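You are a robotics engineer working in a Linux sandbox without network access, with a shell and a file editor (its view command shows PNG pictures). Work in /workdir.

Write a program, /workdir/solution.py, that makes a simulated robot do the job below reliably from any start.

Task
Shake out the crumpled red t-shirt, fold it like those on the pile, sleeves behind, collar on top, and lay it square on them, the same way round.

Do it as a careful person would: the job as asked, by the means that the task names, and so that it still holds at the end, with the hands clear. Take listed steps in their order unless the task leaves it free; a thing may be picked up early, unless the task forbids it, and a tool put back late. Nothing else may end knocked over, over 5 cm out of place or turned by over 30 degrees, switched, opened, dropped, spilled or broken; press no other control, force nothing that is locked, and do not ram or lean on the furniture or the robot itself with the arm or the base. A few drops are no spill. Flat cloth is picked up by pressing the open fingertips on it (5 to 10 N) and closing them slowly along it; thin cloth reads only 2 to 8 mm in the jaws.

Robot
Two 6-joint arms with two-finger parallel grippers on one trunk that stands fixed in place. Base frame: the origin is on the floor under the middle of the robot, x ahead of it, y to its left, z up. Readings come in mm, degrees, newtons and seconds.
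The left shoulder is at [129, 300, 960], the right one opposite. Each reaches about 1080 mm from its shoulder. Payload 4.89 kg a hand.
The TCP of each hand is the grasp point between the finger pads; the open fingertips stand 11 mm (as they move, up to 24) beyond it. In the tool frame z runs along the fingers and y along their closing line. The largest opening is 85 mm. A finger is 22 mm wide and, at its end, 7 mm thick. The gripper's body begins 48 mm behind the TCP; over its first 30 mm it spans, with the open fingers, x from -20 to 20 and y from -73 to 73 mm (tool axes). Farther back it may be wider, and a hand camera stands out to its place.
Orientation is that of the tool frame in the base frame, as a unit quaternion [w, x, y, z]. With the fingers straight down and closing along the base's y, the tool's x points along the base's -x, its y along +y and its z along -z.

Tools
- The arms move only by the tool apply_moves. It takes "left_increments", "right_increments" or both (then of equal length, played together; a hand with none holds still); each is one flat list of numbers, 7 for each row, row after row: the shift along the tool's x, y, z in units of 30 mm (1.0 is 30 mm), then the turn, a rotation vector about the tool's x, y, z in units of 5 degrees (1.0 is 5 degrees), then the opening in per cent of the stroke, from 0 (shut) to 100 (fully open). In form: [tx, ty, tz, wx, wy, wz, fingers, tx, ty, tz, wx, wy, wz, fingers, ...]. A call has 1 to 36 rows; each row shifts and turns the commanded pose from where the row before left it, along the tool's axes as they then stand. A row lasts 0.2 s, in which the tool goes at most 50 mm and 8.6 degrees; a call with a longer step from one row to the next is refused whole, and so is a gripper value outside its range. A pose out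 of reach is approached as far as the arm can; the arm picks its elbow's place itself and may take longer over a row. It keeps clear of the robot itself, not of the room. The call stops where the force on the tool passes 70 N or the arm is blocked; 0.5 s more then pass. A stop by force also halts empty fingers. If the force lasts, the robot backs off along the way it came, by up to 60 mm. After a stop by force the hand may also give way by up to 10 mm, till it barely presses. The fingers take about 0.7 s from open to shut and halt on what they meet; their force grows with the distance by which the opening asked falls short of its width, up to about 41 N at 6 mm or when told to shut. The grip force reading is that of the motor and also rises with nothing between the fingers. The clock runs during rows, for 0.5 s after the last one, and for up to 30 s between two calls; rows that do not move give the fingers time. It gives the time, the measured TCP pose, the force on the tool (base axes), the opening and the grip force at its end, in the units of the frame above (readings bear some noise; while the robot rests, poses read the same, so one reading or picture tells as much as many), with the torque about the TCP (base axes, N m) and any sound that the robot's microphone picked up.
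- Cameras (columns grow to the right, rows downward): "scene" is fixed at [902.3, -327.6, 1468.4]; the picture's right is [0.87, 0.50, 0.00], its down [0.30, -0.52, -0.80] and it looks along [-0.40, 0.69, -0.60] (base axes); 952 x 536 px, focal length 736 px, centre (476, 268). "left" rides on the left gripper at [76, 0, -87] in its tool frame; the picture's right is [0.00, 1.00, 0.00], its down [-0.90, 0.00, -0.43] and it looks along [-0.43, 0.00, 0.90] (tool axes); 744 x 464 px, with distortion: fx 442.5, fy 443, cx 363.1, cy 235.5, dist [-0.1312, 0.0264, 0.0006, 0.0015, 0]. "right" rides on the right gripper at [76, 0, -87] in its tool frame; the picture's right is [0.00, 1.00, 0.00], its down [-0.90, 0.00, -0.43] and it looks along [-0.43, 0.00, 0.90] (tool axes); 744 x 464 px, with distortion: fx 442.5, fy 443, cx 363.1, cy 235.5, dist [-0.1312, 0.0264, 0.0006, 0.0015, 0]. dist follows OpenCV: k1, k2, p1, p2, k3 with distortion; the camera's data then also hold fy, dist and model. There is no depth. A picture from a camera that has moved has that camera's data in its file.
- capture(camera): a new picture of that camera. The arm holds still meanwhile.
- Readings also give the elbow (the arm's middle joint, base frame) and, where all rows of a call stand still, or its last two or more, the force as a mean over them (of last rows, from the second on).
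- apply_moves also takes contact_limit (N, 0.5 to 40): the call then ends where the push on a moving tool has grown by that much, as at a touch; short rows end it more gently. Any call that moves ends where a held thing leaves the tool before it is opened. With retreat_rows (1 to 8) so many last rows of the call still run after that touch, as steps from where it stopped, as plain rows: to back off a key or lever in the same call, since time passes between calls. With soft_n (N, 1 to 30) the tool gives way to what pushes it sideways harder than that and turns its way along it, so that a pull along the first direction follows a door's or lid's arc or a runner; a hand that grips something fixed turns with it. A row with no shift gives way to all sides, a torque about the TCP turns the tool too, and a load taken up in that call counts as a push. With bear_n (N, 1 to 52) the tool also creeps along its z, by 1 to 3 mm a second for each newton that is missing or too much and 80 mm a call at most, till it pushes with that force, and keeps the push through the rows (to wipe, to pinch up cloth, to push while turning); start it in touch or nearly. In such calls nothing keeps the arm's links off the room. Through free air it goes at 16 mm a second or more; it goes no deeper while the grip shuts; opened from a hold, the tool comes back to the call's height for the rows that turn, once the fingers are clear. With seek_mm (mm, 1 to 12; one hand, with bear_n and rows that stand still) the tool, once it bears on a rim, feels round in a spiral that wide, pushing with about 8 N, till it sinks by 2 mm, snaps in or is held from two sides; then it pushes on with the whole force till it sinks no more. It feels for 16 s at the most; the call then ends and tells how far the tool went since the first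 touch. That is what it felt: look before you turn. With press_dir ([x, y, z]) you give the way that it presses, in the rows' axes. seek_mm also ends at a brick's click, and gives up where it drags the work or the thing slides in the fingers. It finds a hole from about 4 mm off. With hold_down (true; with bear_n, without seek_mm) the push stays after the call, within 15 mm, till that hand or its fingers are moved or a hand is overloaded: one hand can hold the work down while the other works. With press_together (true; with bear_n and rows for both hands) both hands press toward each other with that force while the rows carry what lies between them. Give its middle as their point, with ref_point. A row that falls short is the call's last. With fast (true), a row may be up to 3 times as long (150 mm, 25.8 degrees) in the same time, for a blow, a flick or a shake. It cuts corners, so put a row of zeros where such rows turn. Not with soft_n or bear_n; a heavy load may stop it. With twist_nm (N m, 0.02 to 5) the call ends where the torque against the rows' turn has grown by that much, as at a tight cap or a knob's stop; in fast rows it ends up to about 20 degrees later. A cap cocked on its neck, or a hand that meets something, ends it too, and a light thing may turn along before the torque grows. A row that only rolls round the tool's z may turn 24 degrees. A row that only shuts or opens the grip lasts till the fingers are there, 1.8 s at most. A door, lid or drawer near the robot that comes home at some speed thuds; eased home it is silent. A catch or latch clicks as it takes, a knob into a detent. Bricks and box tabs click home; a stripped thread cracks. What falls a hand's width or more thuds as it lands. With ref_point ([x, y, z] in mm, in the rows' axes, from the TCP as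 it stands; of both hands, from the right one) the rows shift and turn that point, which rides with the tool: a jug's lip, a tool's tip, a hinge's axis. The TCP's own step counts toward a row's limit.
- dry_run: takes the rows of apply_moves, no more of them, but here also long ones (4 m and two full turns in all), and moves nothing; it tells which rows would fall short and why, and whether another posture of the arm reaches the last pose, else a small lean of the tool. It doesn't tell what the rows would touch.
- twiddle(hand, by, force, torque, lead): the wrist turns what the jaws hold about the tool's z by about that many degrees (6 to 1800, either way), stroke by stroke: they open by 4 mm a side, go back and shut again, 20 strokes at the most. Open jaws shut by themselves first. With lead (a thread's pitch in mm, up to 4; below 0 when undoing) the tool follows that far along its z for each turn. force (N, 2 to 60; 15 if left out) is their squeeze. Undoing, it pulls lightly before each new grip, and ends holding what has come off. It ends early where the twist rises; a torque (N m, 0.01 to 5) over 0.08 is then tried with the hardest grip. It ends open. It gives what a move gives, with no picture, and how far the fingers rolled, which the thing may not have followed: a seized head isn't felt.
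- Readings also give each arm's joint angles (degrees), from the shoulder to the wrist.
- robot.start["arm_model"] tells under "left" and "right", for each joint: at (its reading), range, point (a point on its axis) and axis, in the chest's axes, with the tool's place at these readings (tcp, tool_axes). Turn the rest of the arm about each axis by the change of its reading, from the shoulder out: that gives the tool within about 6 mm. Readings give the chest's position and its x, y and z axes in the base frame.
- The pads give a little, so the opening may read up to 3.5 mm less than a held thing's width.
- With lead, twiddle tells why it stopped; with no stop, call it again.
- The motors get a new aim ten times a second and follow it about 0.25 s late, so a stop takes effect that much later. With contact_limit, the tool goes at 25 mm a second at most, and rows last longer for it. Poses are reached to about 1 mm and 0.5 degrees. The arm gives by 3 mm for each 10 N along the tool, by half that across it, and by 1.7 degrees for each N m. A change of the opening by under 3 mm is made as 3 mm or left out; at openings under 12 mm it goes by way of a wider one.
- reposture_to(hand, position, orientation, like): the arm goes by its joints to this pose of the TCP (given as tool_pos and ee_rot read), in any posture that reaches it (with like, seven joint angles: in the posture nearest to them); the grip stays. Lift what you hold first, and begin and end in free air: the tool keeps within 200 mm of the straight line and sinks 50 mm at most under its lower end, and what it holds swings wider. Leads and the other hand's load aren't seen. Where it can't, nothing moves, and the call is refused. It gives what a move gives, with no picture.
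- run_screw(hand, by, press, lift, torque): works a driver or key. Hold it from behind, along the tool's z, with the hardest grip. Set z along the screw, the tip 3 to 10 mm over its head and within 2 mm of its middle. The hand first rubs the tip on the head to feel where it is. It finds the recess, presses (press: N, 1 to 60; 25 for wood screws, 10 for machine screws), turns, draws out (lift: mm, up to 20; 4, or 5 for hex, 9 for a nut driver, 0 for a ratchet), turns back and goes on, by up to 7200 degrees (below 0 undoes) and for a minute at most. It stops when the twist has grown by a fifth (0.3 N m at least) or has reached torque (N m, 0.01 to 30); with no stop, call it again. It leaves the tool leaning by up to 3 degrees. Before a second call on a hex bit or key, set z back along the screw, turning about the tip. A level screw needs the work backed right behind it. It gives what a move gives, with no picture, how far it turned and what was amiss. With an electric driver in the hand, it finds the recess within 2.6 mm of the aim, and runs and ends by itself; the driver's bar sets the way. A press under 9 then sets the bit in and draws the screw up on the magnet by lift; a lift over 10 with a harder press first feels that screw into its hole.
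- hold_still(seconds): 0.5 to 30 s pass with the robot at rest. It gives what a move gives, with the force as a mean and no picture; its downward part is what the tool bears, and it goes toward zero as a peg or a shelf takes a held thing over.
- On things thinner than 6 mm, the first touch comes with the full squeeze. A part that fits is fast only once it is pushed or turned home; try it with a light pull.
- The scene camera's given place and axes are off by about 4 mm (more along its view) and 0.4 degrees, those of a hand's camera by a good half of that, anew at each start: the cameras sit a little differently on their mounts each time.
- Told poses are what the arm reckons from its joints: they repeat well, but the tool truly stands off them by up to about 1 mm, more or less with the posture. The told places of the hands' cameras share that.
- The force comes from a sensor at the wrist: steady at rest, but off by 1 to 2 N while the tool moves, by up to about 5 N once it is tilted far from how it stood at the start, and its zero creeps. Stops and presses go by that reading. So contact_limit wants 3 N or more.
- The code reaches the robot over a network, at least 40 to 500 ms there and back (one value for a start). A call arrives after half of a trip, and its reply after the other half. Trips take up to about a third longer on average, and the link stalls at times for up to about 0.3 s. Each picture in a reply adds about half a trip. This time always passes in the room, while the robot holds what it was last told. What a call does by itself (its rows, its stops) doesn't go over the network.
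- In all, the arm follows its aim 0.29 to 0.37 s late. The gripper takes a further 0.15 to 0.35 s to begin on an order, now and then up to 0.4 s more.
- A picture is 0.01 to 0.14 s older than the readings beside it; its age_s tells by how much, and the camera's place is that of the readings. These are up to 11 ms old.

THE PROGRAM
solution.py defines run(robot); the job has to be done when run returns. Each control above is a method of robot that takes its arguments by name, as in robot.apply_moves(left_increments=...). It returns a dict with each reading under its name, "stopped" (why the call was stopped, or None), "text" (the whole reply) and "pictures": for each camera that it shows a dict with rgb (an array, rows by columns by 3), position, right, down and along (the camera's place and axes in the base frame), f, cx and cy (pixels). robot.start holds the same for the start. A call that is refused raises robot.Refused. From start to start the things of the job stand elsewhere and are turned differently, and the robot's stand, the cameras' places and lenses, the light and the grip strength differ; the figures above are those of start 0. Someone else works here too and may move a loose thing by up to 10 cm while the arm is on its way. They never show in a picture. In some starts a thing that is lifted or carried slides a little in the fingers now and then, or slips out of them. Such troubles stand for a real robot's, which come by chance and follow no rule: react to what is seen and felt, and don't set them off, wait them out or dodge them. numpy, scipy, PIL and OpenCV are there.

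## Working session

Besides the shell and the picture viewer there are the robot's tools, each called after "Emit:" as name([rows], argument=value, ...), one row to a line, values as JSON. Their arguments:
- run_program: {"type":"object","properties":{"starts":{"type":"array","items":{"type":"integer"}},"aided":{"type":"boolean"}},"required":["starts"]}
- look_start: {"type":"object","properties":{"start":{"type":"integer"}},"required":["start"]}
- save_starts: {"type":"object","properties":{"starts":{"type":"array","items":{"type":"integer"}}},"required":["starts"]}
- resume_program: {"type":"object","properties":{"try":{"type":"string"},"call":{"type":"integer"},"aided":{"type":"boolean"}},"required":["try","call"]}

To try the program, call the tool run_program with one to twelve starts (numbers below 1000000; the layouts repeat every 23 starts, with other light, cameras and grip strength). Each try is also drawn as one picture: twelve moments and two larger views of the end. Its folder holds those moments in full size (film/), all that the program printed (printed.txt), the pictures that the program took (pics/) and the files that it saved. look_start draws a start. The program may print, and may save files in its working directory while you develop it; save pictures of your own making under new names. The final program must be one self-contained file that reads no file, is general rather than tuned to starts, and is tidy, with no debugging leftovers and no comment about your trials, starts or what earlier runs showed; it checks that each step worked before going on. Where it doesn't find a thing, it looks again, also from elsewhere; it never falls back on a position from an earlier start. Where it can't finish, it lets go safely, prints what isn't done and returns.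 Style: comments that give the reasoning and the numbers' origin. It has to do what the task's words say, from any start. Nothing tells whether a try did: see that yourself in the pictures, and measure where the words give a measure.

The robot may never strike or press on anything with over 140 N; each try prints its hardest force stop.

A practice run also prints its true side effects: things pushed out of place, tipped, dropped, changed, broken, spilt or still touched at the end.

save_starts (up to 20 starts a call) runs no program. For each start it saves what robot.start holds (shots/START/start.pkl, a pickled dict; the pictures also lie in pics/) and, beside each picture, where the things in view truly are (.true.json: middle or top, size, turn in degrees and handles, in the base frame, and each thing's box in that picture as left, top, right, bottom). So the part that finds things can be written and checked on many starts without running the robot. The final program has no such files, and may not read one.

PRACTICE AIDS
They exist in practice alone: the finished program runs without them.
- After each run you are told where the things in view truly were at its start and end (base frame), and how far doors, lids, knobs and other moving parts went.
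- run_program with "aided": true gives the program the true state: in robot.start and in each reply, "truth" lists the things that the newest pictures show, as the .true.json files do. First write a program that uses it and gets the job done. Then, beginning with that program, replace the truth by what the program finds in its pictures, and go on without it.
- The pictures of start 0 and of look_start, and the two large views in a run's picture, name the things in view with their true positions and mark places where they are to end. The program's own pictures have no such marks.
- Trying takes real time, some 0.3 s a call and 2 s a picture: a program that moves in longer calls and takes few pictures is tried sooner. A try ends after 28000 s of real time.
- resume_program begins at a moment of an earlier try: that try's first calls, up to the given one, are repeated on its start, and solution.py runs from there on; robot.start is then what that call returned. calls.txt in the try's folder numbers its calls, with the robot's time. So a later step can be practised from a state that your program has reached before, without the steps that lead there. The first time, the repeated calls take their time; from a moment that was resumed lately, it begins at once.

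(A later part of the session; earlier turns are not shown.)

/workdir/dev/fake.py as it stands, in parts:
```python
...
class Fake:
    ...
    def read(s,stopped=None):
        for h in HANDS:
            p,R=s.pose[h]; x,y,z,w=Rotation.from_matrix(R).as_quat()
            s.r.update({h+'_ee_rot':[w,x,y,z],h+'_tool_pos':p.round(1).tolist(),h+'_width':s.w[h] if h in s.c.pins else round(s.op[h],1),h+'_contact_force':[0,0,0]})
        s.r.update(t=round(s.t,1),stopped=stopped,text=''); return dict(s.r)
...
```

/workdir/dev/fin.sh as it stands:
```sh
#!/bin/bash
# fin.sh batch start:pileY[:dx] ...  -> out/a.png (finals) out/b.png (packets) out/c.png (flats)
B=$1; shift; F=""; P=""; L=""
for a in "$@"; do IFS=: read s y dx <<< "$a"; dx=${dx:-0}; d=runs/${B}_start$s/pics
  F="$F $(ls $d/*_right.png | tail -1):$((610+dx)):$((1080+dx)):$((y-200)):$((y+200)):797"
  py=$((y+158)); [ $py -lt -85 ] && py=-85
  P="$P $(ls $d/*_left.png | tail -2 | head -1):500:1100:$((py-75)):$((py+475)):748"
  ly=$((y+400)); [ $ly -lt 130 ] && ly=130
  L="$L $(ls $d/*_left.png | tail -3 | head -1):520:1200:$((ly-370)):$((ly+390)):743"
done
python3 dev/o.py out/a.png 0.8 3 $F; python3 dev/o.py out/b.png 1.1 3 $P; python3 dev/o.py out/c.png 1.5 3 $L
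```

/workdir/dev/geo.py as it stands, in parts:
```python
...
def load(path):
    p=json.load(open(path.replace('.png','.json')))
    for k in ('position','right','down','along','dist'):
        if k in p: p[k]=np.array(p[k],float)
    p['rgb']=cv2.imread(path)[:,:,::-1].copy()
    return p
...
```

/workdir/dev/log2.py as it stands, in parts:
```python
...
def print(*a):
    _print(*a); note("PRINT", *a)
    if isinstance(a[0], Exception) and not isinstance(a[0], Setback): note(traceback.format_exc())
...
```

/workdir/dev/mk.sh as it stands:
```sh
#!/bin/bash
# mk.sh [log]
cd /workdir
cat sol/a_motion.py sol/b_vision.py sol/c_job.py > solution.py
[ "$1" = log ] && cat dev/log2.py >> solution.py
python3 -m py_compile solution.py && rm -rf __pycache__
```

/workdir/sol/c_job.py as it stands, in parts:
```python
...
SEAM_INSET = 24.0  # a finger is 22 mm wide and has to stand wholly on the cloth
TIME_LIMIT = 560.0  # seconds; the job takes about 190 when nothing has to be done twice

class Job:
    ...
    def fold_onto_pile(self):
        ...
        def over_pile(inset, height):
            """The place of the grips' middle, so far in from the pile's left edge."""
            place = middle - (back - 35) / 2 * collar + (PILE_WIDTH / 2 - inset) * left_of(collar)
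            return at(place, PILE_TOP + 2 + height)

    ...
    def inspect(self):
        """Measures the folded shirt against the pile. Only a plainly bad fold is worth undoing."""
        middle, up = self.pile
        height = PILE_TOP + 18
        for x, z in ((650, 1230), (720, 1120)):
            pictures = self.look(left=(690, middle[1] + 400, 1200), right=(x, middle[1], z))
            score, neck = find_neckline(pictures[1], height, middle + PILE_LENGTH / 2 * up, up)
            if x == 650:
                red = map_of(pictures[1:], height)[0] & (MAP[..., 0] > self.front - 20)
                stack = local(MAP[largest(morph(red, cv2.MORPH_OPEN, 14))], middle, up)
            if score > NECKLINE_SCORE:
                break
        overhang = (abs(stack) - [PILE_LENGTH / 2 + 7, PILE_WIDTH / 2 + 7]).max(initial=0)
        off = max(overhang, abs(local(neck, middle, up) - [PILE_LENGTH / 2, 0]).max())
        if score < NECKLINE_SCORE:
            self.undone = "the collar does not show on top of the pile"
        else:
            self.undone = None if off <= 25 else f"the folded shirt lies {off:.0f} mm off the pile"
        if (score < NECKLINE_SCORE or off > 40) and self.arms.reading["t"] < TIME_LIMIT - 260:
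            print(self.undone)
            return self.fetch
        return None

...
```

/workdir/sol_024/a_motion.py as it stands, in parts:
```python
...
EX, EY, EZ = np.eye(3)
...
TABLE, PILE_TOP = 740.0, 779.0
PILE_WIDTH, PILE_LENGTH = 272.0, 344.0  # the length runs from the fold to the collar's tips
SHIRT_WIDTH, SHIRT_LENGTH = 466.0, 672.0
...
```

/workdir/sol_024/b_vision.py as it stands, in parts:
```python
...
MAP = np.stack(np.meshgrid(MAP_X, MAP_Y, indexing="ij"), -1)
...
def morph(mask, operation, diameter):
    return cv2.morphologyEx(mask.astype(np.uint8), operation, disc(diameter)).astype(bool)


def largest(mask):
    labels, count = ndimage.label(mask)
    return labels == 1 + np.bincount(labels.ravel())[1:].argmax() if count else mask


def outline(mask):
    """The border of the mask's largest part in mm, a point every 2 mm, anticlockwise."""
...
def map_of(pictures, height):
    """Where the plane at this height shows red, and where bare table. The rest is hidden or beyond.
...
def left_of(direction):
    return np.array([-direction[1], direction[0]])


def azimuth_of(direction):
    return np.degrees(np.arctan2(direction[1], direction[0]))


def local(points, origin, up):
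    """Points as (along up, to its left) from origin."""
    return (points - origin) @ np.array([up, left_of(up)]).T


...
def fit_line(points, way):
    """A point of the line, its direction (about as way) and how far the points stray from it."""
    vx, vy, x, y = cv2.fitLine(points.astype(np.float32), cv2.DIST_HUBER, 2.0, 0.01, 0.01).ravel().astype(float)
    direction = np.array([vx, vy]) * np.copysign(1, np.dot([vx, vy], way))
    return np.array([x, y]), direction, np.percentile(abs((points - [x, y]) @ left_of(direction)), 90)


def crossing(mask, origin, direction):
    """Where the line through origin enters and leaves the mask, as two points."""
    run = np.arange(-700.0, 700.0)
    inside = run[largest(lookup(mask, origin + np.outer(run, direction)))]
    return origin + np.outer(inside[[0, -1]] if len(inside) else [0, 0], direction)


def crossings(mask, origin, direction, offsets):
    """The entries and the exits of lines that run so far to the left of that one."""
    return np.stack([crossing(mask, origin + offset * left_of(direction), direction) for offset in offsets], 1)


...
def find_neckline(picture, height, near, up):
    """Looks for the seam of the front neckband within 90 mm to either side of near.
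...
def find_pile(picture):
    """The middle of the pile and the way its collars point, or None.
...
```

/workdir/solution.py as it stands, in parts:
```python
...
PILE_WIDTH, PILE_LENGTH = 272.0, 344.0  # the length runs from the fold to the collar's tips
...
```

Emit:
run_program(starts=[49,50,56,57,60,74])

```text
start 49: the program ran to its end; ended at 161 s after 65 calls; force stops 0; side effects: none; picture: runs/025_start49/film.png
truly, at the start (base frame, mm): red t-shirt middle [760.0, 278.0, 774.0], its own corners (two of the hem, then the upper outer ends) [[894.0, 215.0, 742.0], [856.0, 380.0, 742.0], [777.0, 263.0, 777.0], [736.0, 160.0, 790.0]], the middle of its top edge [755.0, 333.0, 802.0], 15% lying open
truly, at the end (base frame, mm): red t-shirt middle [832.0, -231.0, 792.0], its own corners (two of the hem, then the upper outer ends) [[990.0, -175.0, 781.0], [985.0, -267.0, 781.0], [890.0, -166.0, 780.0], [879.0, -241.0, 784.0]], the middle of its top edge [1011.0, -244.0, 781.0], 27% lying open
Not done: the folded shirt lies 29 mm off the pile.

start 50: the program ran to its end; ended at 161 s after 65 calls; force stops 0; side effects: none; picture: runs/025_start50/film.png
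truly, at the start (base frame, mm): red t-shirt middle [819.0, 208.0, 774.0], its own corners (two of the hem, then the upper outer ends) [[930.0, 111.0, 742.0], [939.0, 281.0, 742.0], [831.0, 189.0, 777.0], [763.0, 101.0, 789.0]], the middle of its top edge [829.0, 263.0, 802.0], 15% lying open
truly, at the end (base frame, mm): red t-shirt middle [832.0, -285.0, 792.0], its own corners (two of the hem, then the upper outer ends) [[970.0, -248.0, 781.0], [987.0, -359.0, 781.0], [872.0, -236.0, 780.0], [887.0, -278.0, 784.0]], the middle of its top edge [1019.0, -292.0, 781.0], 29% lying open
The shirt lies folded on the pile.

start 56: the program ran to its end; ended at 169 s after 69 calls; force stops 0; side effects: none; picture: runs/025_start56/film.png
truly, at the start (base frame, mm): red t-shirt middle [843.0, 295.0, 774.0], its own corners (two of the hem, then the upper outer ends) [[941.0, 184.0, 742.0], [971.0, 351.0, 742.0], [852.0, 274.0, 777.0], [774.0, 196.0, 790.0]], the middle of its top edge [860.0, 347.0, 802.0], 15% lying open
truly, at the end (base frame, mm): red t-shirt middle [835.0, -230.0, 791.0], its own corners (two of the hem, then the upper outer ends) [[987.0, -179.0, 782.0], [987.0, -277.0, 781.0], [874.0, -181.0, 780.0], [886.0, -258.0, 784.0]], the middle of its top edge [1019.0, -239.0, 781.0], 29% lying open
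Not done: the folded shirt lies 25 mm off the pile.

start 57: the program ran to its end; ended at 179 s after 69 calls; force stops 0; side effects: none; picture: runs/025_start57/film.png
truly, at the start (base frame, mm): red t-shirt middle [757.0, 326.0, 774.0], its own corners (two of the hem, then the upper outer ends) [[805.0, 185.0, 742.0], [897.0, 328.0, 742.0], [758.0, 303.0, 777.0], [655.0, 261.0, 789.0]], the middle of its top edge [793.0, 368.0, 802.0], 16% lying open
truly, at the end (base frame, mm): red t-shirt middle [845.0, -180.0, 792.0], its own corners (two of the hem, then the upper outer ends) [[988.0, -123.0, 781.0], [997.0, -225.0, 781.0], [920.0, -121.0, 780.0], [882.0, -209.0, 784.0]], the middle of its top edge [1028.0, -181.0, 781.0], 28% lying open
The shirt lies folded on the pile.

start 60: the program ran to its end; ended at 173 s after 65 calls; force stops 0; side effects: none; picture: runs/025_start60/film.png
truly, at the start (base frame, mm): red t-shirt middle [794.0, 136.0, 774.0], its own corners (two of the hem, then the upper outer ends) [[868.0, 8.0, 742.0], [931.0, 166.0, 742.0], [799.0, 114.0, 777.0], [707.0, 53.0, 789.0]], the middle of its top edge [821.0, 184.0, 802.0], 15% lying open; folded red t-shirt middle [851.0, -333.0, 769.0], turned -89.0 degrees; folded red t-shirt middle [857.0, -328.0, 749.0], turned -91.0 degrees
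truly, at the end (base frame, mm): red t-shirt middle [830.0, -334.0, 793.0], its own corners (two of the hem, then the upper outer ends) [[989.0, -275.0, 781.0], [987.0, -394.0, 781.0], [866.0, -279.0, 780.0], [888.0, -336.0, 785.0]], the middle of its top edge [1004.0, -347.0, 782.0], 27% lying open
The shirt lies folded on the pile.

start 74: the program ran to its end; ended at 166 s after 69 calls; force stops 0; side effects: none; picture: runs/025_start74/film.png
truly, at the start (base frame, mm): red t-shirt middle [799.0, 234.0, 774.0], its own corners (two of the hem, then the upper outer ends) [[873.0, 106.0, 742.0], [936.0, 264.0, 742.0], [804.0, 212.0, 777.0], [712.0, 151.0, 790.0]], the middle of its top edge [826.0, 282.0, 802.0], 15% lying open; folded red t-shirt middle [901.0, -283.0, 769.0], turned -89.0 degrees; folded red t-shirt middle [907.0, -278.0, 749.0], turned -91.0 degrees
truly, at the end (base frame, mm): red t-shirt middle [864.0, -273.0, 792.0], its own corners (two of the hem, then the upper outer ends) [[1003.0, -226.0, 781.0], [1009.0, -311.0, 780.0], [906.0, -201.0, 780.0], [923.0, -281.0, 784.0]], the middle of its top edge [1051.0, -299.0, 781.0], 27% lying open
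The shirt lies folded on the pile.
```

```bash
cd /workdir && dev/fin.sh 025 49:-233 50:-283 56:-233 57:-183 60:-333 74:-283:50; python3 dev/edges.py 025 49 50 56 57 60 74
```

```text
49 pile [ 844. -236.] L0 [136 133 133 135 138 140 140] R0 [-140 -138 -137 -137 -138 -137 -137]
    left out [-5  2 -3 -4 -4 -4 -5]  right out [-4 -4  5  9 10 13 13]  far out [17 18 -4  6  0]
50 pile [ 845. -284.] L0 [136 134 134 136 138 141 141] R0 [-141 -139 -137 -137 -138 -137 -137]
    left out [1 5 2 1 1 0 1]  right out [ 5 10 17 16 16 15 13]  far out [7 9 6 6 0]
56 pile [ 843. -234.] L0 [137 134 133 135 138 140 141] R0 [-140 -139 -137 -137 -138 -137 -137]
    left out [ 2  2  2  0 -3 -1 -2]  right out [-3  3  9 11 10 12 12]  far out [12 16  6  5  0]
57 pile [ 845. -184.] L0 [137 133 133 135 137 139 140] R0 [-140 -139 -137 -137 -139 -138 -138]
    left out [-5 -3  0  0 -1 -4 -2]  right out [-4 -3  3  7  8 10 10]  far out [17 20 13 21 14]
60 pile [ 845. -338.] L0 [141 139 138 141 142 145 146] R0 [-141 -139 -137 -136 -138 -136 -136]
    left out [-6 -5 -5 -5 -3 -3 -4]  right out [ 6  6 12 14 13 16 14]  far out [14 14 -9  1 -3]
74 pile [ 889. -279.] L0 [136 134 134 136 138 140 141] R0 [-142 -140 -138 -138 -139 -137 -137]
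    left out [ 6  6  2 -3 -3 -4 -5]  right out [-4 -4 -1 -1  0  3  5]  far out [ 11   8 -11  -1 -11]
```

View /workdir/out/a.png

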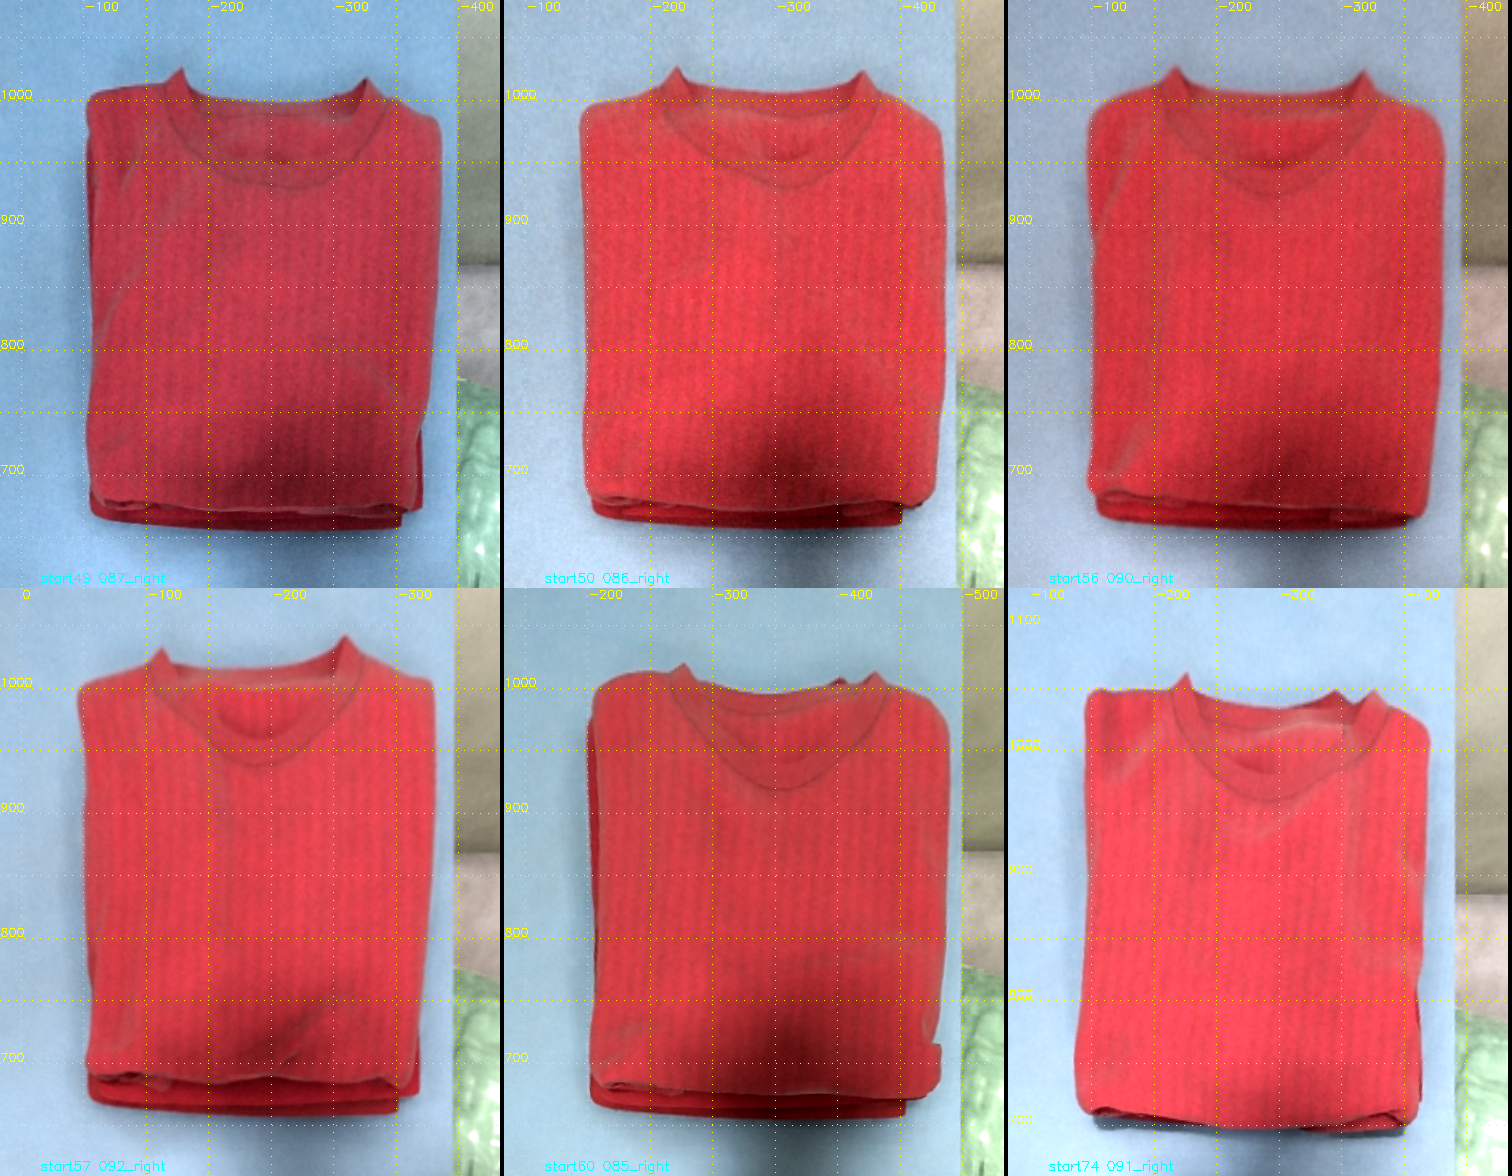

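```bash
cd /workdir && cat > dev/t_insp.py <<'E'
import sys, glob; sys.path.insert(0,'dev')
import geo, numpy as np
exec(open('sol/a_motion.py').read()+open('sol/b_vision.py').read())
for a in sys.argv[1:]:
    B,s=a.split(':')
    fs=sorted(glob.glob(f'runs/{B}_start{s}/pics/*_right.png'))
    p0,p1=geo.load(fs[-2]),geo.load(fs[-1])
    r=find_pile(p0) or find_pile(geo.load(fs[-3])); r0=find_pile(geo.load(fs[1]))
    middle,up=r; height=PILE_TOP+18
    far=middle+PILE_LENGTH/2*up
    s0,n0=find_neckline(p0,PILE_TOP,far,up)
    score,neck=find_neckline(p1,height,far,up)
    red=map_of([p1],height)[0]&(MAP[...,0]>570)
    stack=local(MAP[largest(morph(red,cv2.MORPH_OPEN,14))],middle,up)
    print(a,'pile',middle.round(),round(azimuth_of(up),1),'first',r0 and r0[0].round(),'pile neck',local(n0,middle,up).round(),'| score %.1f'%score,'neck',local(neck,middle,up).round(),'min',stack.min(0).round(),'max',stack.max(0).round(), 'cam',p0['position'].round())
E
python3 dev/t_insp.py 024:44 024:45 024:46 024:47 024:53 024:54 025:49 025:50 025:56 025:57 025:60 025:74; cat dev/ff.sh
```

```text
024:44 pile [ 842. -232.] -0.0 first [ 842. -232.] pile neck [169.   3.] | score 2.3 neck [169.  -4.] min [-186. -144.] max [178. 148.] cam [ 556. -261. 1381.]
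024:45 pile [ 844. -232.] -0.2 first [ 844. -231.] pile neck [168.   3.] | score 2.0 neck [170.  -7.] min [-186. -136.] max [182. 144.] cam [ 556. -257. 1380.]
024:46 pile [ 844. -231.] -0.2 first [ 844. -231.] pile neck [169.   5.] | score 2.4 neck [173.  14.] min [-190. -139.] max [184. 150.] cam [ 555. -258. 1381.]
024:47 pile [ 846. -232.] -0.0 first [ 846. -232.] pile neck [168.   3.] | score 1.9 neck [174. -20.] min [-186. -142.] max [180. 146.] cam [ 555. -260. 1382.]
024:53 pile [ 841. -130.] 0.0 first [ 842. -131.] pile neck [169.   2.] | score 2.1 neck [176.   1.] min [-185. -136.] max [175. 156.] cam [ 554. -161. 1380.]
024:54 pile [ 841. -335.] -0.1 first [ 841. -334.] pile neck [169.   4.] | score 2.6 neck [165.  -5.] min [-187. -143.] max [171. 147.] cam [ 554. -300. 1381.]
025:49 pile [ 844. -236.] -0.2 first [ 844. -236.] pile neck [168.   4.] | score 2.0 neck [171. -29.] min [-188. -147.] max [176. 133.] cam [ 553. -264. 1381.]
025:50 pile [ 845. -284.] -0.4 first [ 845. -283.] pile neck [168.   5.] | score 1.8 neck [172. -20.] min [-187. -152.] max [177. 141.] cam [ 553. -271. 1381.]
025:56 pile [ 843. -234.] 0.0 first [ 844. -234.] pile neck [170.   3.] | score 1.7 neck [197.  -2.] min [-187. -148.] max [181. 138.] cam [ 552. -263. 1381.]
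025:57 pile [ 845. -184.] -0.1 first [ 845. -184.] pile neck [169.   3.] | score 2.1 neck [181. -12.] min [-187. -145.] max [193. 139.] cam [ 556. -208. 1381.]
025:60 pile [ 845. -338.] -0.8 first [ 845. -338.] pile neck [170.   8.] | score 2.2 neck [162.  -9.] min [-189. -150.] max [170. 139.] cam [ 556. -304. 1381.]
025:74 pile [ 889. -279.] -0.5 first [ 889. -279.] pile neck [170.   4.] | score 2.2 neck [157. -14.] min [-193. -139.] max [164. 141.] cam [ 554. -269. 1381.]
#!/bin/bash
# usage: ff.sh "starts" options...
S=$1; shift
echo $S | tr ' ' '\n' | xargs -P2 -I{} sh -c "OPENBLAS_NUM_THREADS=1 python3 dev/fake.py {} $* > out/f{}.txt 2>&1"
for s in $S; do echo "== $s"; cat out/f$s.txt | head -40; grep "FAULT\|Error" out/f$s/log.txt | sort | uniq -c | head; done
```

View /workdir/out/b.png

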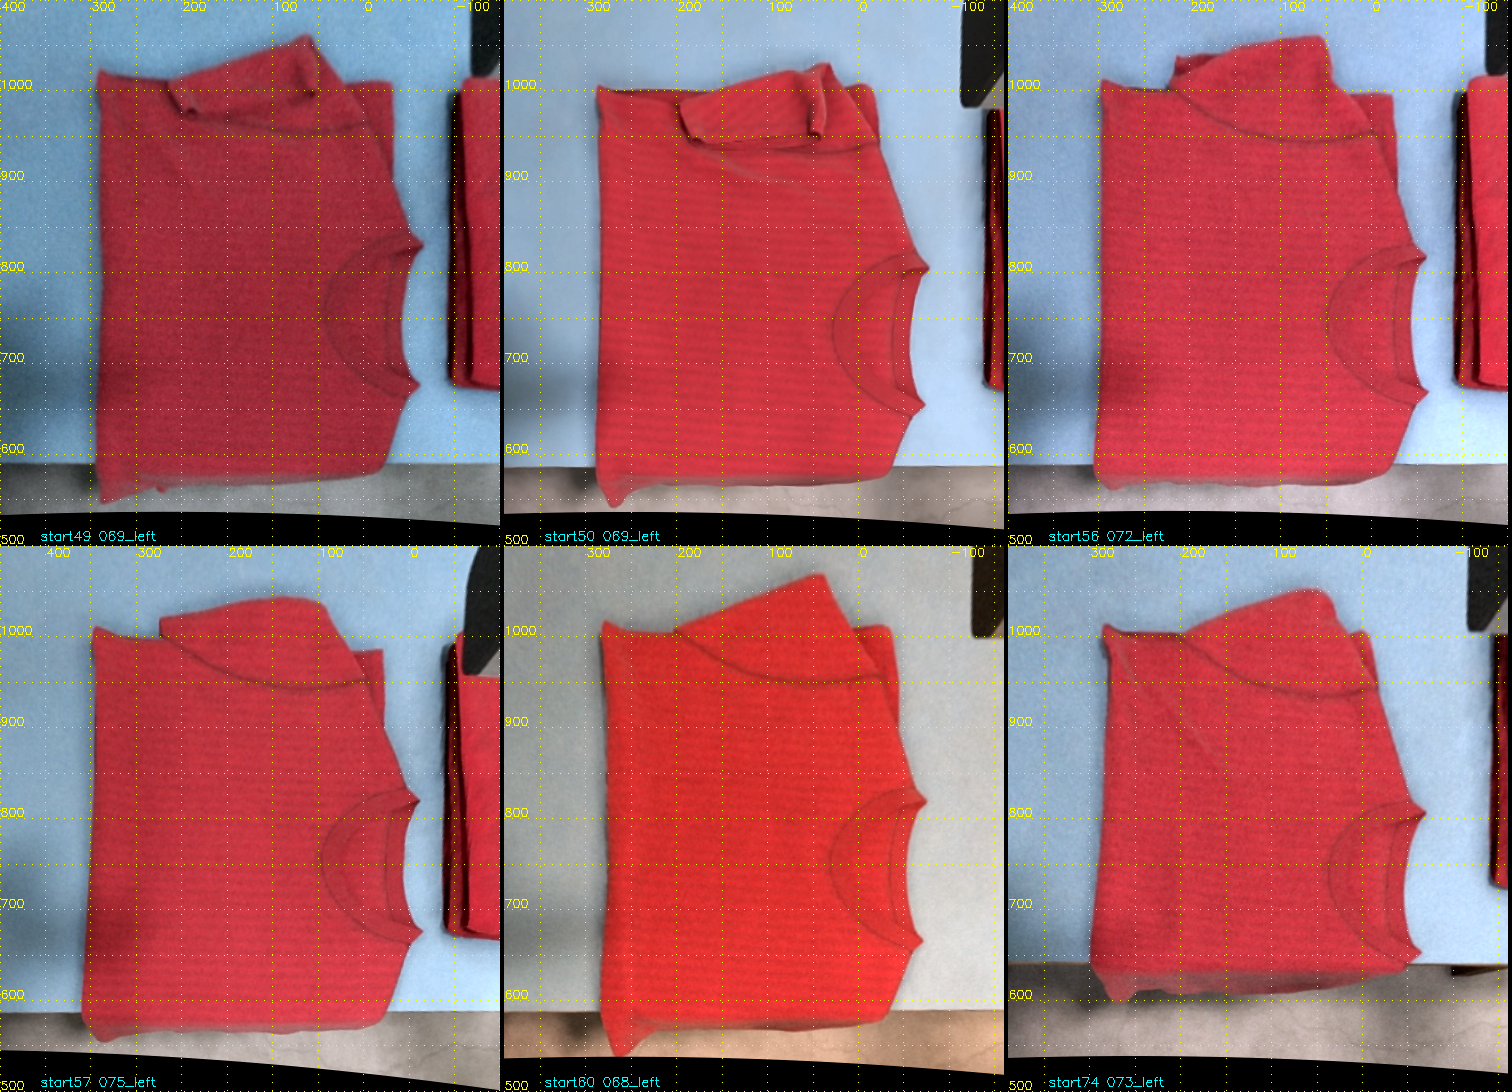

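```bash
cd /workdir && cat > dev/t_tips.py <<'E'
import sys, glob; sys.path.insert(0,'dev')
import geo, numpy as np
exec(open('sol/a_motion.py').read()+open('sol/b_vision.py').read())
PY={7:-133,11:-183,13:-183,4:-283,5:-283,6:-283,8:-333,14:-333,15:-333,17:-333,20:-333}
for a in sys.argv[1:]:
    B,s=a.split(':'); py=PY.get(int(s)%23,-233); front=640 if int(s)%23==5 else 590
    p=geo.load(sorted(glob.glob(f'runs/{B}_start{s}/pics/*_left.png'))[-2])
    cloth=largest(map_of([p],TABLE+8)[0]&(MAP[...,1]>py+158)&(MAP[...,0]>front-20))
    x=765; y=max(py+158,-85)+45; packet=np.array([x,y])
    fold=crossings(cloth,packet,-EY[:2],np.arange(front+15-x,171,10))[0]
    point,line,stray=fit_line(fold,EX[:2]); up=-left_of(line)
    near=np.median(crossings(cloth,packet,up,np.arange(-50,51,10))[1],0)
    score,neck=find_neckline(p,TABLE+8,near,up)
    b=local(outline(cloth),neck,up)
    tips=[]
    for side in (1,-1):
        q=b[(abs(b[:,1]-side*78)<40)&(b[:,0]>-40)]; tips.append(q[q[:,0].argmax()])
    tips=np.array(tips)
    edge=(crossing(cloth,neck,up)[1]-neck)@up
    seam=np.median(crossings(cloth,point,line,-np.arange(25,70,5))[1],0)
    middle=point+((seam-point)@line-1.03*SHIRT_WIDTH/2)*line
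    print(a,'score %.1f'%score,'len %.0f'%((neck-point)@up),'tips',tips.round().astype(int).tolist(),'mid',tips.mean(0).round(),'edge %.0f'%edge,'len(tips) %.0f'%((neck-point)@up+tips.mean(0)[0]),'aside %.0f'%((middle-neck)@line),'tilt %.1f'%azimuth_of(line))
E
python3 dev/t_tips.py 018:36 018:38 018:39 018:40 018:41 018:42 024:44 024:45 024:46 024:47 024:53 024:54 025:49 025:50 025:56 025:57 025:60 025:74
```

```text
018:36 score 2.5 len 338 tips [[19, 74], [22, -76]] mid [20. -1.] edge 1 len(tips) 358 aside 10 tilt -1.9
018:38 score 2.6 len 344 tips [[16, 72], [23, -78]] mid [19. -3.] edge 0 len(tips) 364 aside 3 tilt -1.6
018:39 score 2.9 len 346 tips [[8, 69], [15, -76]] mid [11. -3.] edge -8 len(tips) 357 aside 5 tilt -1.1
018:40 score 2.9 len 341 tips [[19, 73], [26, -77]] mid [22. -2.] edge 3 len(tips) 364 aside 0 tilt -1.0
018:41 score 2.9 len 330 tips [[21, 71], [22, -82]] mid [21. -6.] edge 4 len(tips) 351 aside 22 tilt -1.9
018:42 score 2.9 len 348 tips [[15, 70], [24, -78]] mid [19. -4.] edge 8 len(tips) 367 aside -27 tilt -1.7
024:44 score 3.0 len 349 tips [[17, 73], [18, -79]] mid [17. -3.] edge -1 len(tips) 366 aside 8 tilt -1.5
024:45 score 2.4 len 341 tips [[20, 72], [24, -77]] mid [22. -2.] edge 6 len(tips) 364 aside -5 tilt -1.9
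024:46 score 3.0 len 341 tips [[13, 77], [24, -75]] mid [18.  1.] edge -2 len(tips) 359 aside -8 tilt -1.9
024:47 score 2.9 len 331 tips [[20, 73], [20, -76]] mid [20. -2.] edge 4 len(tips) 351 aside 12 tilt -0.9
024:53 score 2.9 len 348 tips [[9, 70], [18, -74]] mid [13. -2.] edge -4 len(tips) 362 aside 10 tilt -1.4
024:54 score 3.0 len 331 tips [[15, 69], [19, -77]] mid [17. -4.] edge -1 len(tips) 348 aside 15 tilt -1.8
025:49 score 2.4 len 331 tips [[19, 74], [17, -79]] mid [18. -2.] edge -1 len(tips) 349 aside 12 tilt -0.9
025:50 score 3.0 len 341 tips [[18, 70], [15, -78]] mid [16. -4.] edge 1 len(tips) 358 aside 22 tilt -0.7
025:56 score 2.7 len 335 tips [[19, 72], [23, -78]] mid [21. -3.] edge 6 len(tips) 356 aside 9 tilt -0.9
025:57 score 2.6 len 338 tips [[16, 69], [27, -74]] mid [22. -2.] edge 5 len(tips) 360 aside -7 tilt -2.7
025:60 score 2.9 len 333 tips [[18, 72], [16, -83]] mid [17. -5.] edge -2 len(tips) 351 aside 14 tilt -0.7
025:74 score 2.7 len 338 tips [[15, 72], [20, -83]] mid [17. -5.] edge -3 len(tips) 356 aside 9 tilt -3.9
```

```bash
cd /workdir && dev/mk.sh log && dev/ff.sh "5 7" 2>&1 | cut -c1-200; grep -n "fold_onto_pile" out/f5/log.txt | cut -c1-220 | tail -12; dev/mk.sh
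```

```text
== 5
The shirt lies folded on the pile.
start 5: t=122 real=43 x [-177.  166.] y [-146.  156.] neck [154.   6.  12.]
== 7
  WARN call 59 right reach [ 959.   58. 1322.] j=[10. 68.  0. 76. 45. 65.] slack=-3 gap=115
Not done: the folded shirt lies 36 mm off the pile.
start 7: t=121 real=42 x [-167.  180.] y [-154.  181.] neck [175.  20.  14.]
73:[50 t=92.6 r=31 n=7] fold_onto_pile/measure_packet/look L [650,160,1284] 85.0 [0,0,0] R [630,-270,1294] 85.0 [0,0,0] 
80:[53 t=96.3 r=32 n=10] fold_onto_pile/pinch L [901,274,780] 58.0 [0,0,0] R [901,26,779] 58.0 [0,0,0] 
81:[54 t=97.7 r=32 n=7] fold_onto_pile/pinch L [901,274,780] 58.0 [0,0,0] R [901,26,770] 58.0 [0,0,0] touch
82:[55 t=99.5 r=32 n=7] fold_onto_pile/pinch L [901,274,765] 58.0 [0,0,0] R [901,26,770] 58.0 [0,0,0] touch
83:[56 t=101.1 r=32 n=4] fold_onto_pile/pinch L [901,274,765] 8 [0,0,0] R [901,26,769] 8 [0,0,0] 
84:[57 t=102.7 r=33 n=4] fold_onto_pile/carry/carry L [899,273,904] 8 [0,0,0] R [895,32,902] 8 [0,0,0] 
85:[58 t=107.1 r=35 n=18] fold_onto_pile/carry/carry L [761,-87,1334] 8 [0,0,0] R [992,-158,1330] 8 [0,0,0] 
86:[59 t=109.5 r=36 n=8] fold_onto_pile/shake L [761,-87,1334] 8 [0,0,0] R [992,-158,1330] 8 [0,0,0] 
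87:[60 t=113.5 r=38 n=16] fold_onto_pile/carry/carry L [754,-362,1128] 8 [0,0,0] R [997,-409,1134] 8 [0,0,0] 
88:[61 t=116.7 r=40 n=12] fold_onto_pile/carry/carry L [761,-159,819] 8 [0,0,0] R [1000,-177,830] 8 [0,0,0] 
89:[62 t=118.5 r=41 n=5] fold_onto_pile/let_go L [757,-107,882] 30.0 [0,0,0] R [981,-172,907] 30.0 [0,0,0] 
```

```bash
cd /workdir && ls shots | head -30 | tr '\n' ' '; f=$(ls shots/0/pics/*right*.true.json 2>/dev/null || ls start0/pics/*.true.json); echo $f; for g in shots/0/pics/*.true.json; do echo $g; python3 -c "
import json,sys
print(json.dumps(json.load(open('$g')))[:1500])"; done; ls runs
```

```text
0 1 10 11 12 13 14 15 16 17 18 19 2 20 21 22 23 24 3 4 46 5 6 7 8 9 shots/0/pics/000_right.true.json
shots/0/pics/000_left.true.json
{"time_s": 0.0, "things": [{"name": "red t-shirt", "centre": [758.0, 295.0, 774.0], "corners": [[803.0, 130.0, 756.0], [885.0, 373.0, 750.0], [756.0, 443.0, 758.0], [660.0, 265.0, 750.0]], "top_z": 843.0, "own_corners": [[867.0, 195.0, 742.0], [879.0, 365.0, 742.0], [770.0, 276.0, 777.0], [700.0, 189.0, 789.0]], "lies_open": 0.15, "neck": [769.0, 349.0, 802.0], "box": [-22, 222, 259, 403]}, {"name": "folded red t-shirt", "centre": [851.0, -233.0, 769.0], "size": [286.0, 372.0, 20.0], "yaw": -89.0, "tilt": 0, "foot_top_z": [760.0, 779.0]}, {"name": "folded red t-shirt", "centre": [857.0, -228.0, 749.0], "size": [286.0, 372.0, 20.0], "yaw": -91.0, "tilt": 0, "foot_top_z": [736.0, 762.0]}]}
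shots/0/pics/000_right.true.json
{"time_s": 0.0, "things": [{"name": "red t-shirt", "centre": [758.0, 295.0, 774.0], "corners": [[803.0, 130.0, 756.0], [885.0, 373.0, 750.0], [756.0, 443.0, 758.0], [660.0, 265.0, 750.0]], "top_z": 843.0, "own_corners": [[867.0, 195.0, 742.0], [879.0, 365.0, 742.0], [770.0, 276.0, 777.0], [700.0, 189.0, 789.0]], "lies_open": 0.15, "neck": [769.0, 349.0, 802.0], "box": [570, 230, 757, 405]}, {"name": "folded red t-shirt", "centre": [851.0, -233.0, 769.0], "size": [286.0, 372.0, 20.0], "yaw": -89.0, "tilt": 0, "foot_top_z": [760.0, 779.0], "box": [72, 251, 355, 485]}, {"name": "folded red t-shirt", "centre": [857.0, -228.0, 749.0], "size": [286.0, 372.0, 20.0], "yaw": -91.0, "tilt": 0, "foot_top_z": [736.0, 762.0], "box": [91, 236, 355, 456]}]}
shots/0/pics/000_scene.true.json
{"time_s": 0.0, "things": [{"name": "red t-shirt", "centre": [758.0, 295.0, 774.0], "corners": [[803.0, 130.0, 756.0], [885.0, 373.0, 750.0], [756.0, 443.0, 758.0], [660.0, 265.0, 750.0]], "top_z": 843.0, "own_corners": [[867.0, 195.0, 742.0], [879.0, 365.0, 742.0], [770.0, 276.0, 777.0], [700.0, 189.0, 789.0]], "lies_open": 0.15, "neck": [769.0, 349.0, 802.0], "box": [541, 343, 744, 536]}, {"name": "folded red t-shirt", "centre": [851.0, -233.0, 769.0], "size": [286.0, 372.0, 20.0], "yaw": -89.0, "tilt": 0, "foot_top_z": [760.0, 779.0]}, {"name": "folded red t-shirt", "centre": [857.0, -228.0, 749.0], "size": [286.0, 372.0, 20.0], "yaw": -91.0, "tilt": 0, "foot_top_z": [736.0, 762.0]}]}
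002_start1
004_start0
005_start0
006_start0
007_start1
007_start12
007_start20
007_start3
007_start5
007_start7
007_start8
007_start9
008_start0
008_start1
008_start20
008_start3
008_start7
008_start8
009_start0
009_start1
009_start20
009_start3
009_start7
009_start8
010_start0
010_start1
010_start20
010_start3
010_start7
010_start8
011_start0
011_start1
011_start20
011_start3
011_start7
011_start8
012_start0
012_start1
012_start3
013_start8
014_start0
014_start1
014_start20
014_start3
014_start7
014_start8
015_start0
015_start1
015_start3
016_start25
016_start28
016_start30
016_start33
016_start37
016_start43
017_start27
017_start29
017_start32
017_start34
017_start35
017_start51
018_start36
018_start38
018_start39
018_start40
018_start41
018_start42
019_start38
020_start38
021_start38
022_start38
023_start38
024_start44
024_start45
024_start46
024_start47
024_start53
024_start54
025_start49
025_start50
025_start56
025_start57
025_start60
025_start74
```

```bash
cd /workdir && python3 - <<'E'
p='sol/c_job.py'
s=open(p).read()
s=s.replace("(PILE_WIDTH / 2 - inset)","(PILE_WIDTH / 2 + 2 - inset)")
old="""        off = max(overhang, abs(local(neck, middle, up) - [PILE_LENGTH / 2, 0]).max())
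"""
new="""        # Over the layers below it the neckband is uneven, and its arc places the collar only to 15 mm.
        off = max(overhang, abs(local(neck, middle, up) - [PILE_LENGTH / 2, 0]).max() - 15)
"""
assert old in s
s=s.replace(old,new)
s=s.replace("off > 40) and","off > 32) and")
s=s.replace("the job takes about 190 when","the job takes about 170 when")
open(p,'w').write(s)
E
dev/mk.sh; diff solution.py runs/025_start49/solution.py
```

```text
555c555
< TIME_LIMIT = 560.0  # seconds; the job takes about 170 when nothing has to be done twice
---
> TIME_LIMIT = 560.0  # seconds; the job takes about 190 when nothing has to be done twice
903c903
<             place = middle - (back - 35) / 2 * collar + (PILE_WIDTH / 2 + 2 - inset) * left_of(collar)
---
>             place = middle - (back - 35) / 2 * collar + (PILE_WIDTH / 2 - inset) * left_of(collar)
939,940c939
<         # Over the layers below it the neckband is uneven, and its arc places the collar only to 15 mm.
<         off = max(overhang, abs(local(neck, middle, up) - [PILE_LENGTH / 2, 0]).max() - 15)
---
>         off = max(overhang, abs(local(neck, middle, up) - [PILE_LENGTH / 2, 0]).max())
945c944
<         if (score < NECKLINE_SCORE or off > 32) and self.arms.reading["t"] < TIME_LIMIT - 260:
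---
>         if (score < NECKLINE_SCORE or off > 40) and self.arms.reading["t"] < TIME_LIMIT - 260:
```

Emit:
run_program(starts=[48,52,55,58,59,61,63,66,97,76,64,65])

```text
start 48: the program ran to its end; ended at 167 s after 65 calls; force stops 0; side effects: none; picture: runs/026_start48/film.png
truly, at the start (base frame, mm): red t-shirt middle [759.0, 219.0, 774.0], its own corners (two of the hem, then the upper outer ends) [[852.0, 103.0, 742.0], [890.0, 268.0, 742.0], [768.0, 198.0, 777.0], [686.0, 123.0, 790.0]], the middle of its top edge [779.0, 270.0, 802.0], 15% lying open; folded red t-shirt middle [851.0, -233.0, 769.0], turned -89.0 degrees; folded red t-shirt middle [857.0, -228.0, 749.0], turned -91.0 degrees
truly, at the end (base frame, mm): red t-shirt middle [830.0, -229.0, 792.0], its own corners (two of the hem, then the upper outer ends) [[965.0, -207.0, 781.0], [977.0, -297.0, 781.0], [869.0, -184.0, 780.0], [895.0, -234.0, 785.0]], the middle of its top edge [1018.0, -237.0, 781.0], 29% lying open
The shirt lies folded on the pile.

start 52: the program ran to its end; ended at 177 s after 65 calls; force stops 0; side effects: none; picture: runs/026_start52/film.png
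truly, at the start (base frame, mm): red t-shirt middle [822.0, 235.0, 774.0], its own corners (two of the hem, then the upper outer ends) [[929.0, 133.0, 742.0], [945.0, 302.0, 742.0], [833.0, 216.0, 777.0], [762.0, 131.0, 790.0]], the middle of its top edge [834.0, 289.0, 802.0], 15% lying open
truly, at the end (base frame, mm): red t-shirt middle [829.0, -253.0, 795.0], its own corners (two of the hem, then the upper outer ends) [[984.0, -245.0, 789.0], [995.0, -256.0, 781.0], [865.0, -133.0, 767.0], [879.0, -297.0, 789.0]], the middle of its top edge [999.0, -298.0, 789.0], 23% lying open
The shirt lies folded on the pile.

start 55: the program ran to its end; ended at 174 s after 69 calls; force stops 0; side effects: none; picture: runs/026_start55/film.png
truly, at the start (base frame, mm): red t-shirt middle [832.0, 321.0, 774.0], its own corners (two of the hem, then the upper outer ends) [[939.0, 219.0, 742.0], [955.0, 388.0, 742.0], [843.0, 302.0, 777.0], [772.0, 217.0, 790.0]], the middle of its top edge [844.0, 375.0, 802.0], 15% lying open; folded red t-shirt middle [851.0, -233.0, 769.0], turned -89.0 degrees
truly, at the end (base frame, mm): red t-shirt middle [829.0, -233.0, 791.0], its own corners (two of the hem, then the upper outer ends) [[968.0, -172.0, 781.0], [977.0, -272.0, 780.0], [892.0, -172.0, 780.0], [870.0, -252.0, 784.0]], the middle of its top edge [1014.0, -237.0, 781.0], 29% lying open
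The shirt lies folded on the pile.

start 58: the program ran to its end; ended at 193 s after 69 calls; force stops 0; side effects: none; picture: runs/026_start58/film.png
truly, at the start (base frame, mm): red t-shirt middle [828.0, 308.0, 774.0], its own corners (two of the hem, then the upper outer ends) [[962.0, 244.0, 742.0], [925.0, 410.0, 742.0], [845.0, 293.0, 777.0], [803.0, 190.0, 790.0]], the middle of its top edge [823.0, 363.0, 802.0], 15% lying open; folded red t-shirt middle [851.0, -233.0, 769.0], turned -89.0 degrees; folded red t-shirt middle [857.0, -228.0, 749.0], turned -91.0 degrees
truly, at the end (base frame, mm): red t-shirt middle [833.0, -226.0, 793.0], its own corners (two of the hem, then the upper outer ends) [[994.0, -182.0, 781.0], [987.0, -276.0, 781.0], [880.0, -159.0, 780.0], [871.0, -232.0, 784.0]], the middle of its top edge [1011.0, -241.0, 785.0], 27% lying open
The shirt lies folded on the pile.

start 59: the program ran to its end; ended at 208 s after 78 calls; force stops 0; side effects: none; picture: runs/026_start59/film.png
truly, at the start (base frame, mm): red t-shirt middle [740.0, 361.0, 774.0], its own corners (two of the hem, then the upper outer ends) [[840.0, 253.0, 742.0], [867.0, 421.0, 742.0], [750.0, 341.0, 777.0], [673.0, 261.0, 790.0]], the middle of its top edge [755.0, 414.0, 802.0], 16% lying open; folded red t-shirt middle [851.0, -183.0, 769.0], turned -89.0 degrees; folded red t-shirt middle [857.0, -178.0, 749.0], turned -91.0 degrees
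truly, at the end (base frame, mm): red t-shirt middle [833.0, -173.0, 793.0], its own corners (two of the hem, then the upper outer ends) [[987.0, -134.0, 781.0], [978.0, -215.0, 780.0], [884.0, -113.0, 780.0], [866.0, -184.0, 785.0]], the middle of its top edge [1018.0, -178.0, 781.0], 28% lying open
The shirt lies folded on the pile.

start 61: the program ran to its end; ended at 179 s after 69 calls; force stops 0; side effects: none; picture: runs/026_start61/film.png
truly, at the start (base frame, mm): red t-shirt middle [790.0, 128.0, 774.0], its own corners (two of the hem, then the upper outer ends) [[907.0, 37.0, 742.0], [906.0, 207.0, 742.0], [803.0, 110.0, 777.0], [740.0, 19.0, 790.0]], the middle of its top edge [797.0, 183.0, 802.0], 15% lying open; folded red t-shirt middle [851.0, -333.0, 769.0], turned -89.0 degrees; folded red t-shirt middle [857.0, -328.0, 749.0], turned -91.0 degrees
truly, at the end (base frame, mm): red t-shirt middle [829.0, -321.0, 793.0], its own corners (two of the hem, then the upper outer ends) [[995.0, -246.0, 780.0], [987.0, -361.0, 781.0], [861.0, -262.0, 780.0], [871.0, -319.0, 784.0]], the middle of its top edge [1005.0, -336.0, 782.0], 26% lying open
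The shirt lies folded on the pile.

start 63: the program ran to its end; ended at 211 s after 78 calls; force stops 0; side effects: none; picture: runs/026_start63/film.png
truly, at the start (base frame, mm): red t-shirt middle [764.0, 123.0, 774.0], its own corners (two of the hem, then the upper outer ends) [[884.0, 37.0, 742.0], [876.0, 207.0, 742.0], [778.0, 105.0, 777.0], [719.0, 11.0, 789.0]], the middle of its top edge [769.0, 178.0, 802.0], 15% lying open
truly, at the end (base frame, mm): red t-shirt middle [820.0, -332.0, 792.0], its own corners (two of the hem, then the upper outer ends) [[953.0, -292.0, 781.0], [945.0, -374.0, 781.0], [859.0, -280.0, 780.0], [877.0, -332.0, 784.0]], the middle of its top edge [1015.0, -331.0, 781.0], 30% lying open
The shirt lies folded on the pile.

start 66: the program ran to its end; ended at 564 s after 227 calls; force stops 0; side effects: none; picture: runs/026_start66/film.png
truly, at the start (base frame, mm): red t-shirt middle [743.0, 140.0, 774.0], its own corners (two of the hem, then the upper outer ends) [[845.0, 33.0, 742.0], [870.0, 201.0, 742.0], [754.0, 120.0, 777.0], [678.0, 39.0, 789.0]], the middle of its top edge [759.0, 193.0, 802.0], 15% lying open
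truly, at the end (base frame, mm): red t-shirt middle [786.0, 234.0, 763.0], its own corners (two of the hem, then the upper outer ends) [[721.0, 130.0, 742.0], [701.0, 19.0, 742.0], [838.0, 226.0, 741.0], [840.0, 270.0, 754.0]], the middle of its top edge [864.0, 506.0, 742.0], 24% lying open
the cloth slipped out of the left hand
the corner is no longer where it was seen
the second hem corner does not show
the second hem corner does not show
the second hem corner does not show
the second hem corner does not show
the second hem corner does not show
the second hem corner does not show
the second hem corner does not show
the shirt does not lie flat
the second hem corner does not show
the second hem corner does not show
Not done: the shirt is not folded.

start 97: the program ran to its end; ended at 160 s after 65 calls; force stops 0; side effects: none; picture: runs/026_start97/film.png
truly, at the start (base frame, mm): red t-shirt middle [799.0, 234.0, 774.0], its own corners (two of the hem, then the upper outer ends) [[873.0, 106.0, 742.0], [936.0, 264.0, 742.0], [804.0, 212.0, 777.0], [712.0, 151.0, 790.0]], the middle of its top edge [826.0, 282.0, 802.0], 15% lying open
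truly, at the end (base frame, mm): red t-shirt middle [879.0, -280.0, 792.0], its own corners (two of the hem, then the upper outer ends) [[1004.0, -245.0, 781.0], [1006.0, -311.0, 782.0], [954.0, -228.0, 780.0], [916.0, -280.0, 785.0]], the middle of its top edge [1076.0, -277.0, 781.0], 29% lying open
The shirt lies folded on the pile.

start 76: the program ran to its end; ended at 182 s after 65 calls; force stops 0; side effects: none; picture: runs/026_start76/film.png
truly, at the start (base frame, mm): red t-shirt middle [799.0, 338.0, 774.0], its own corners (two of the hem, then the upper outer ends) [[861.0, 204.0, 742.0], [939.0, 355.0, 742.0], [803.0, 316.0, 777.0], [705.0, 264.0, 789.0]], the middle of its top edge [831.0, 384.0, 802.0], 15% lying open; folded red t-shirt middle [851.0, -133.0, 769.0], turned -89.0 degrees
truly, at the end (base frame, mm): red t-shirt middle [834.0, -132.0, 793.0], its own corners (two of the hem, then the upper outer ends) [[953.0, -82.0, 781.0], [978.0, -176.0, 787.0], [889.0, -77.0, 780.0], [884.0, -140.0, 784.0]], the middle of its top edge [1026.0, -136.0, 781.0], 29% lying open
The shirt lies folded on the pile.

start 64: the program ran to its end; ended at 188 s after 65 calls; force stops 0; side effects: none; picture: runs/026_start64/film.png
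truly, at the start (base frame, mm): red t-shirt middle [762.0, 313.0, 774.0], its own corners (two of the hem, then the upper outer ends) [[850.0, 194.0, 742.0], [894.0, 358.0, 742.0], [769.0, 291.0, 777.0], [685.0, 220.0, 790.0]], the middle of its top edge [783.0, 364.0, 802.0], 15% lying open; folded red t-shirt middle [851.0, -232.0, 769.0], turned -89.0 degrees; folded red t-shirt middle [857.0, -228.0, 749.0], turned -91.0 degrees
truly, at the end (base frame, mm): red t-shirt middle [835.0, -225.0, 792.0], its own corners (two of the hem, then the upper outer ends) [[997.0, -181.0, 781.0], [986.0, -261.0, 781.0], [893.0, -157.0, 780.0], [872.0, -220.0, 784.0]], the middle of its top edge [1017.0, -232.0, 781.0], 27% lying open
The shirt lies folded on the pile.

start 65: the program ran to its end; ended at 189 s after 69 calls; force stops 0; side effects: none; picture: runs/026_start65/film.png
truly, at the start (base frame, mm): red t-shirt middle [779.0, 316.0, 774.0], its own corners (two of the hem, then the upper outer ends) [[881.0, 208.0, 742.0], [906.0, 376.0, 742.0], [790.0, 296.0, 777.0], [714.0, 215.0, 789.0]], the middle of its top edge [795.0, 369.0, 802.0], 15% lying open
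truly, at the end (base frame, mm): red t-shirt middle [834.0, -230.0, 792.0], its own corners (two of the hem, then the upper outer ends) [[992.0, -158.0, 781.0], [972.0, -244.0, 780.0], [900.0, -168.0, 780.0], [866.0, -241.0, 787.0]], the middle of its top edge [1022.0, -241.0, 782.0], 28% lying open
The shirt lies folded on the pile.
```

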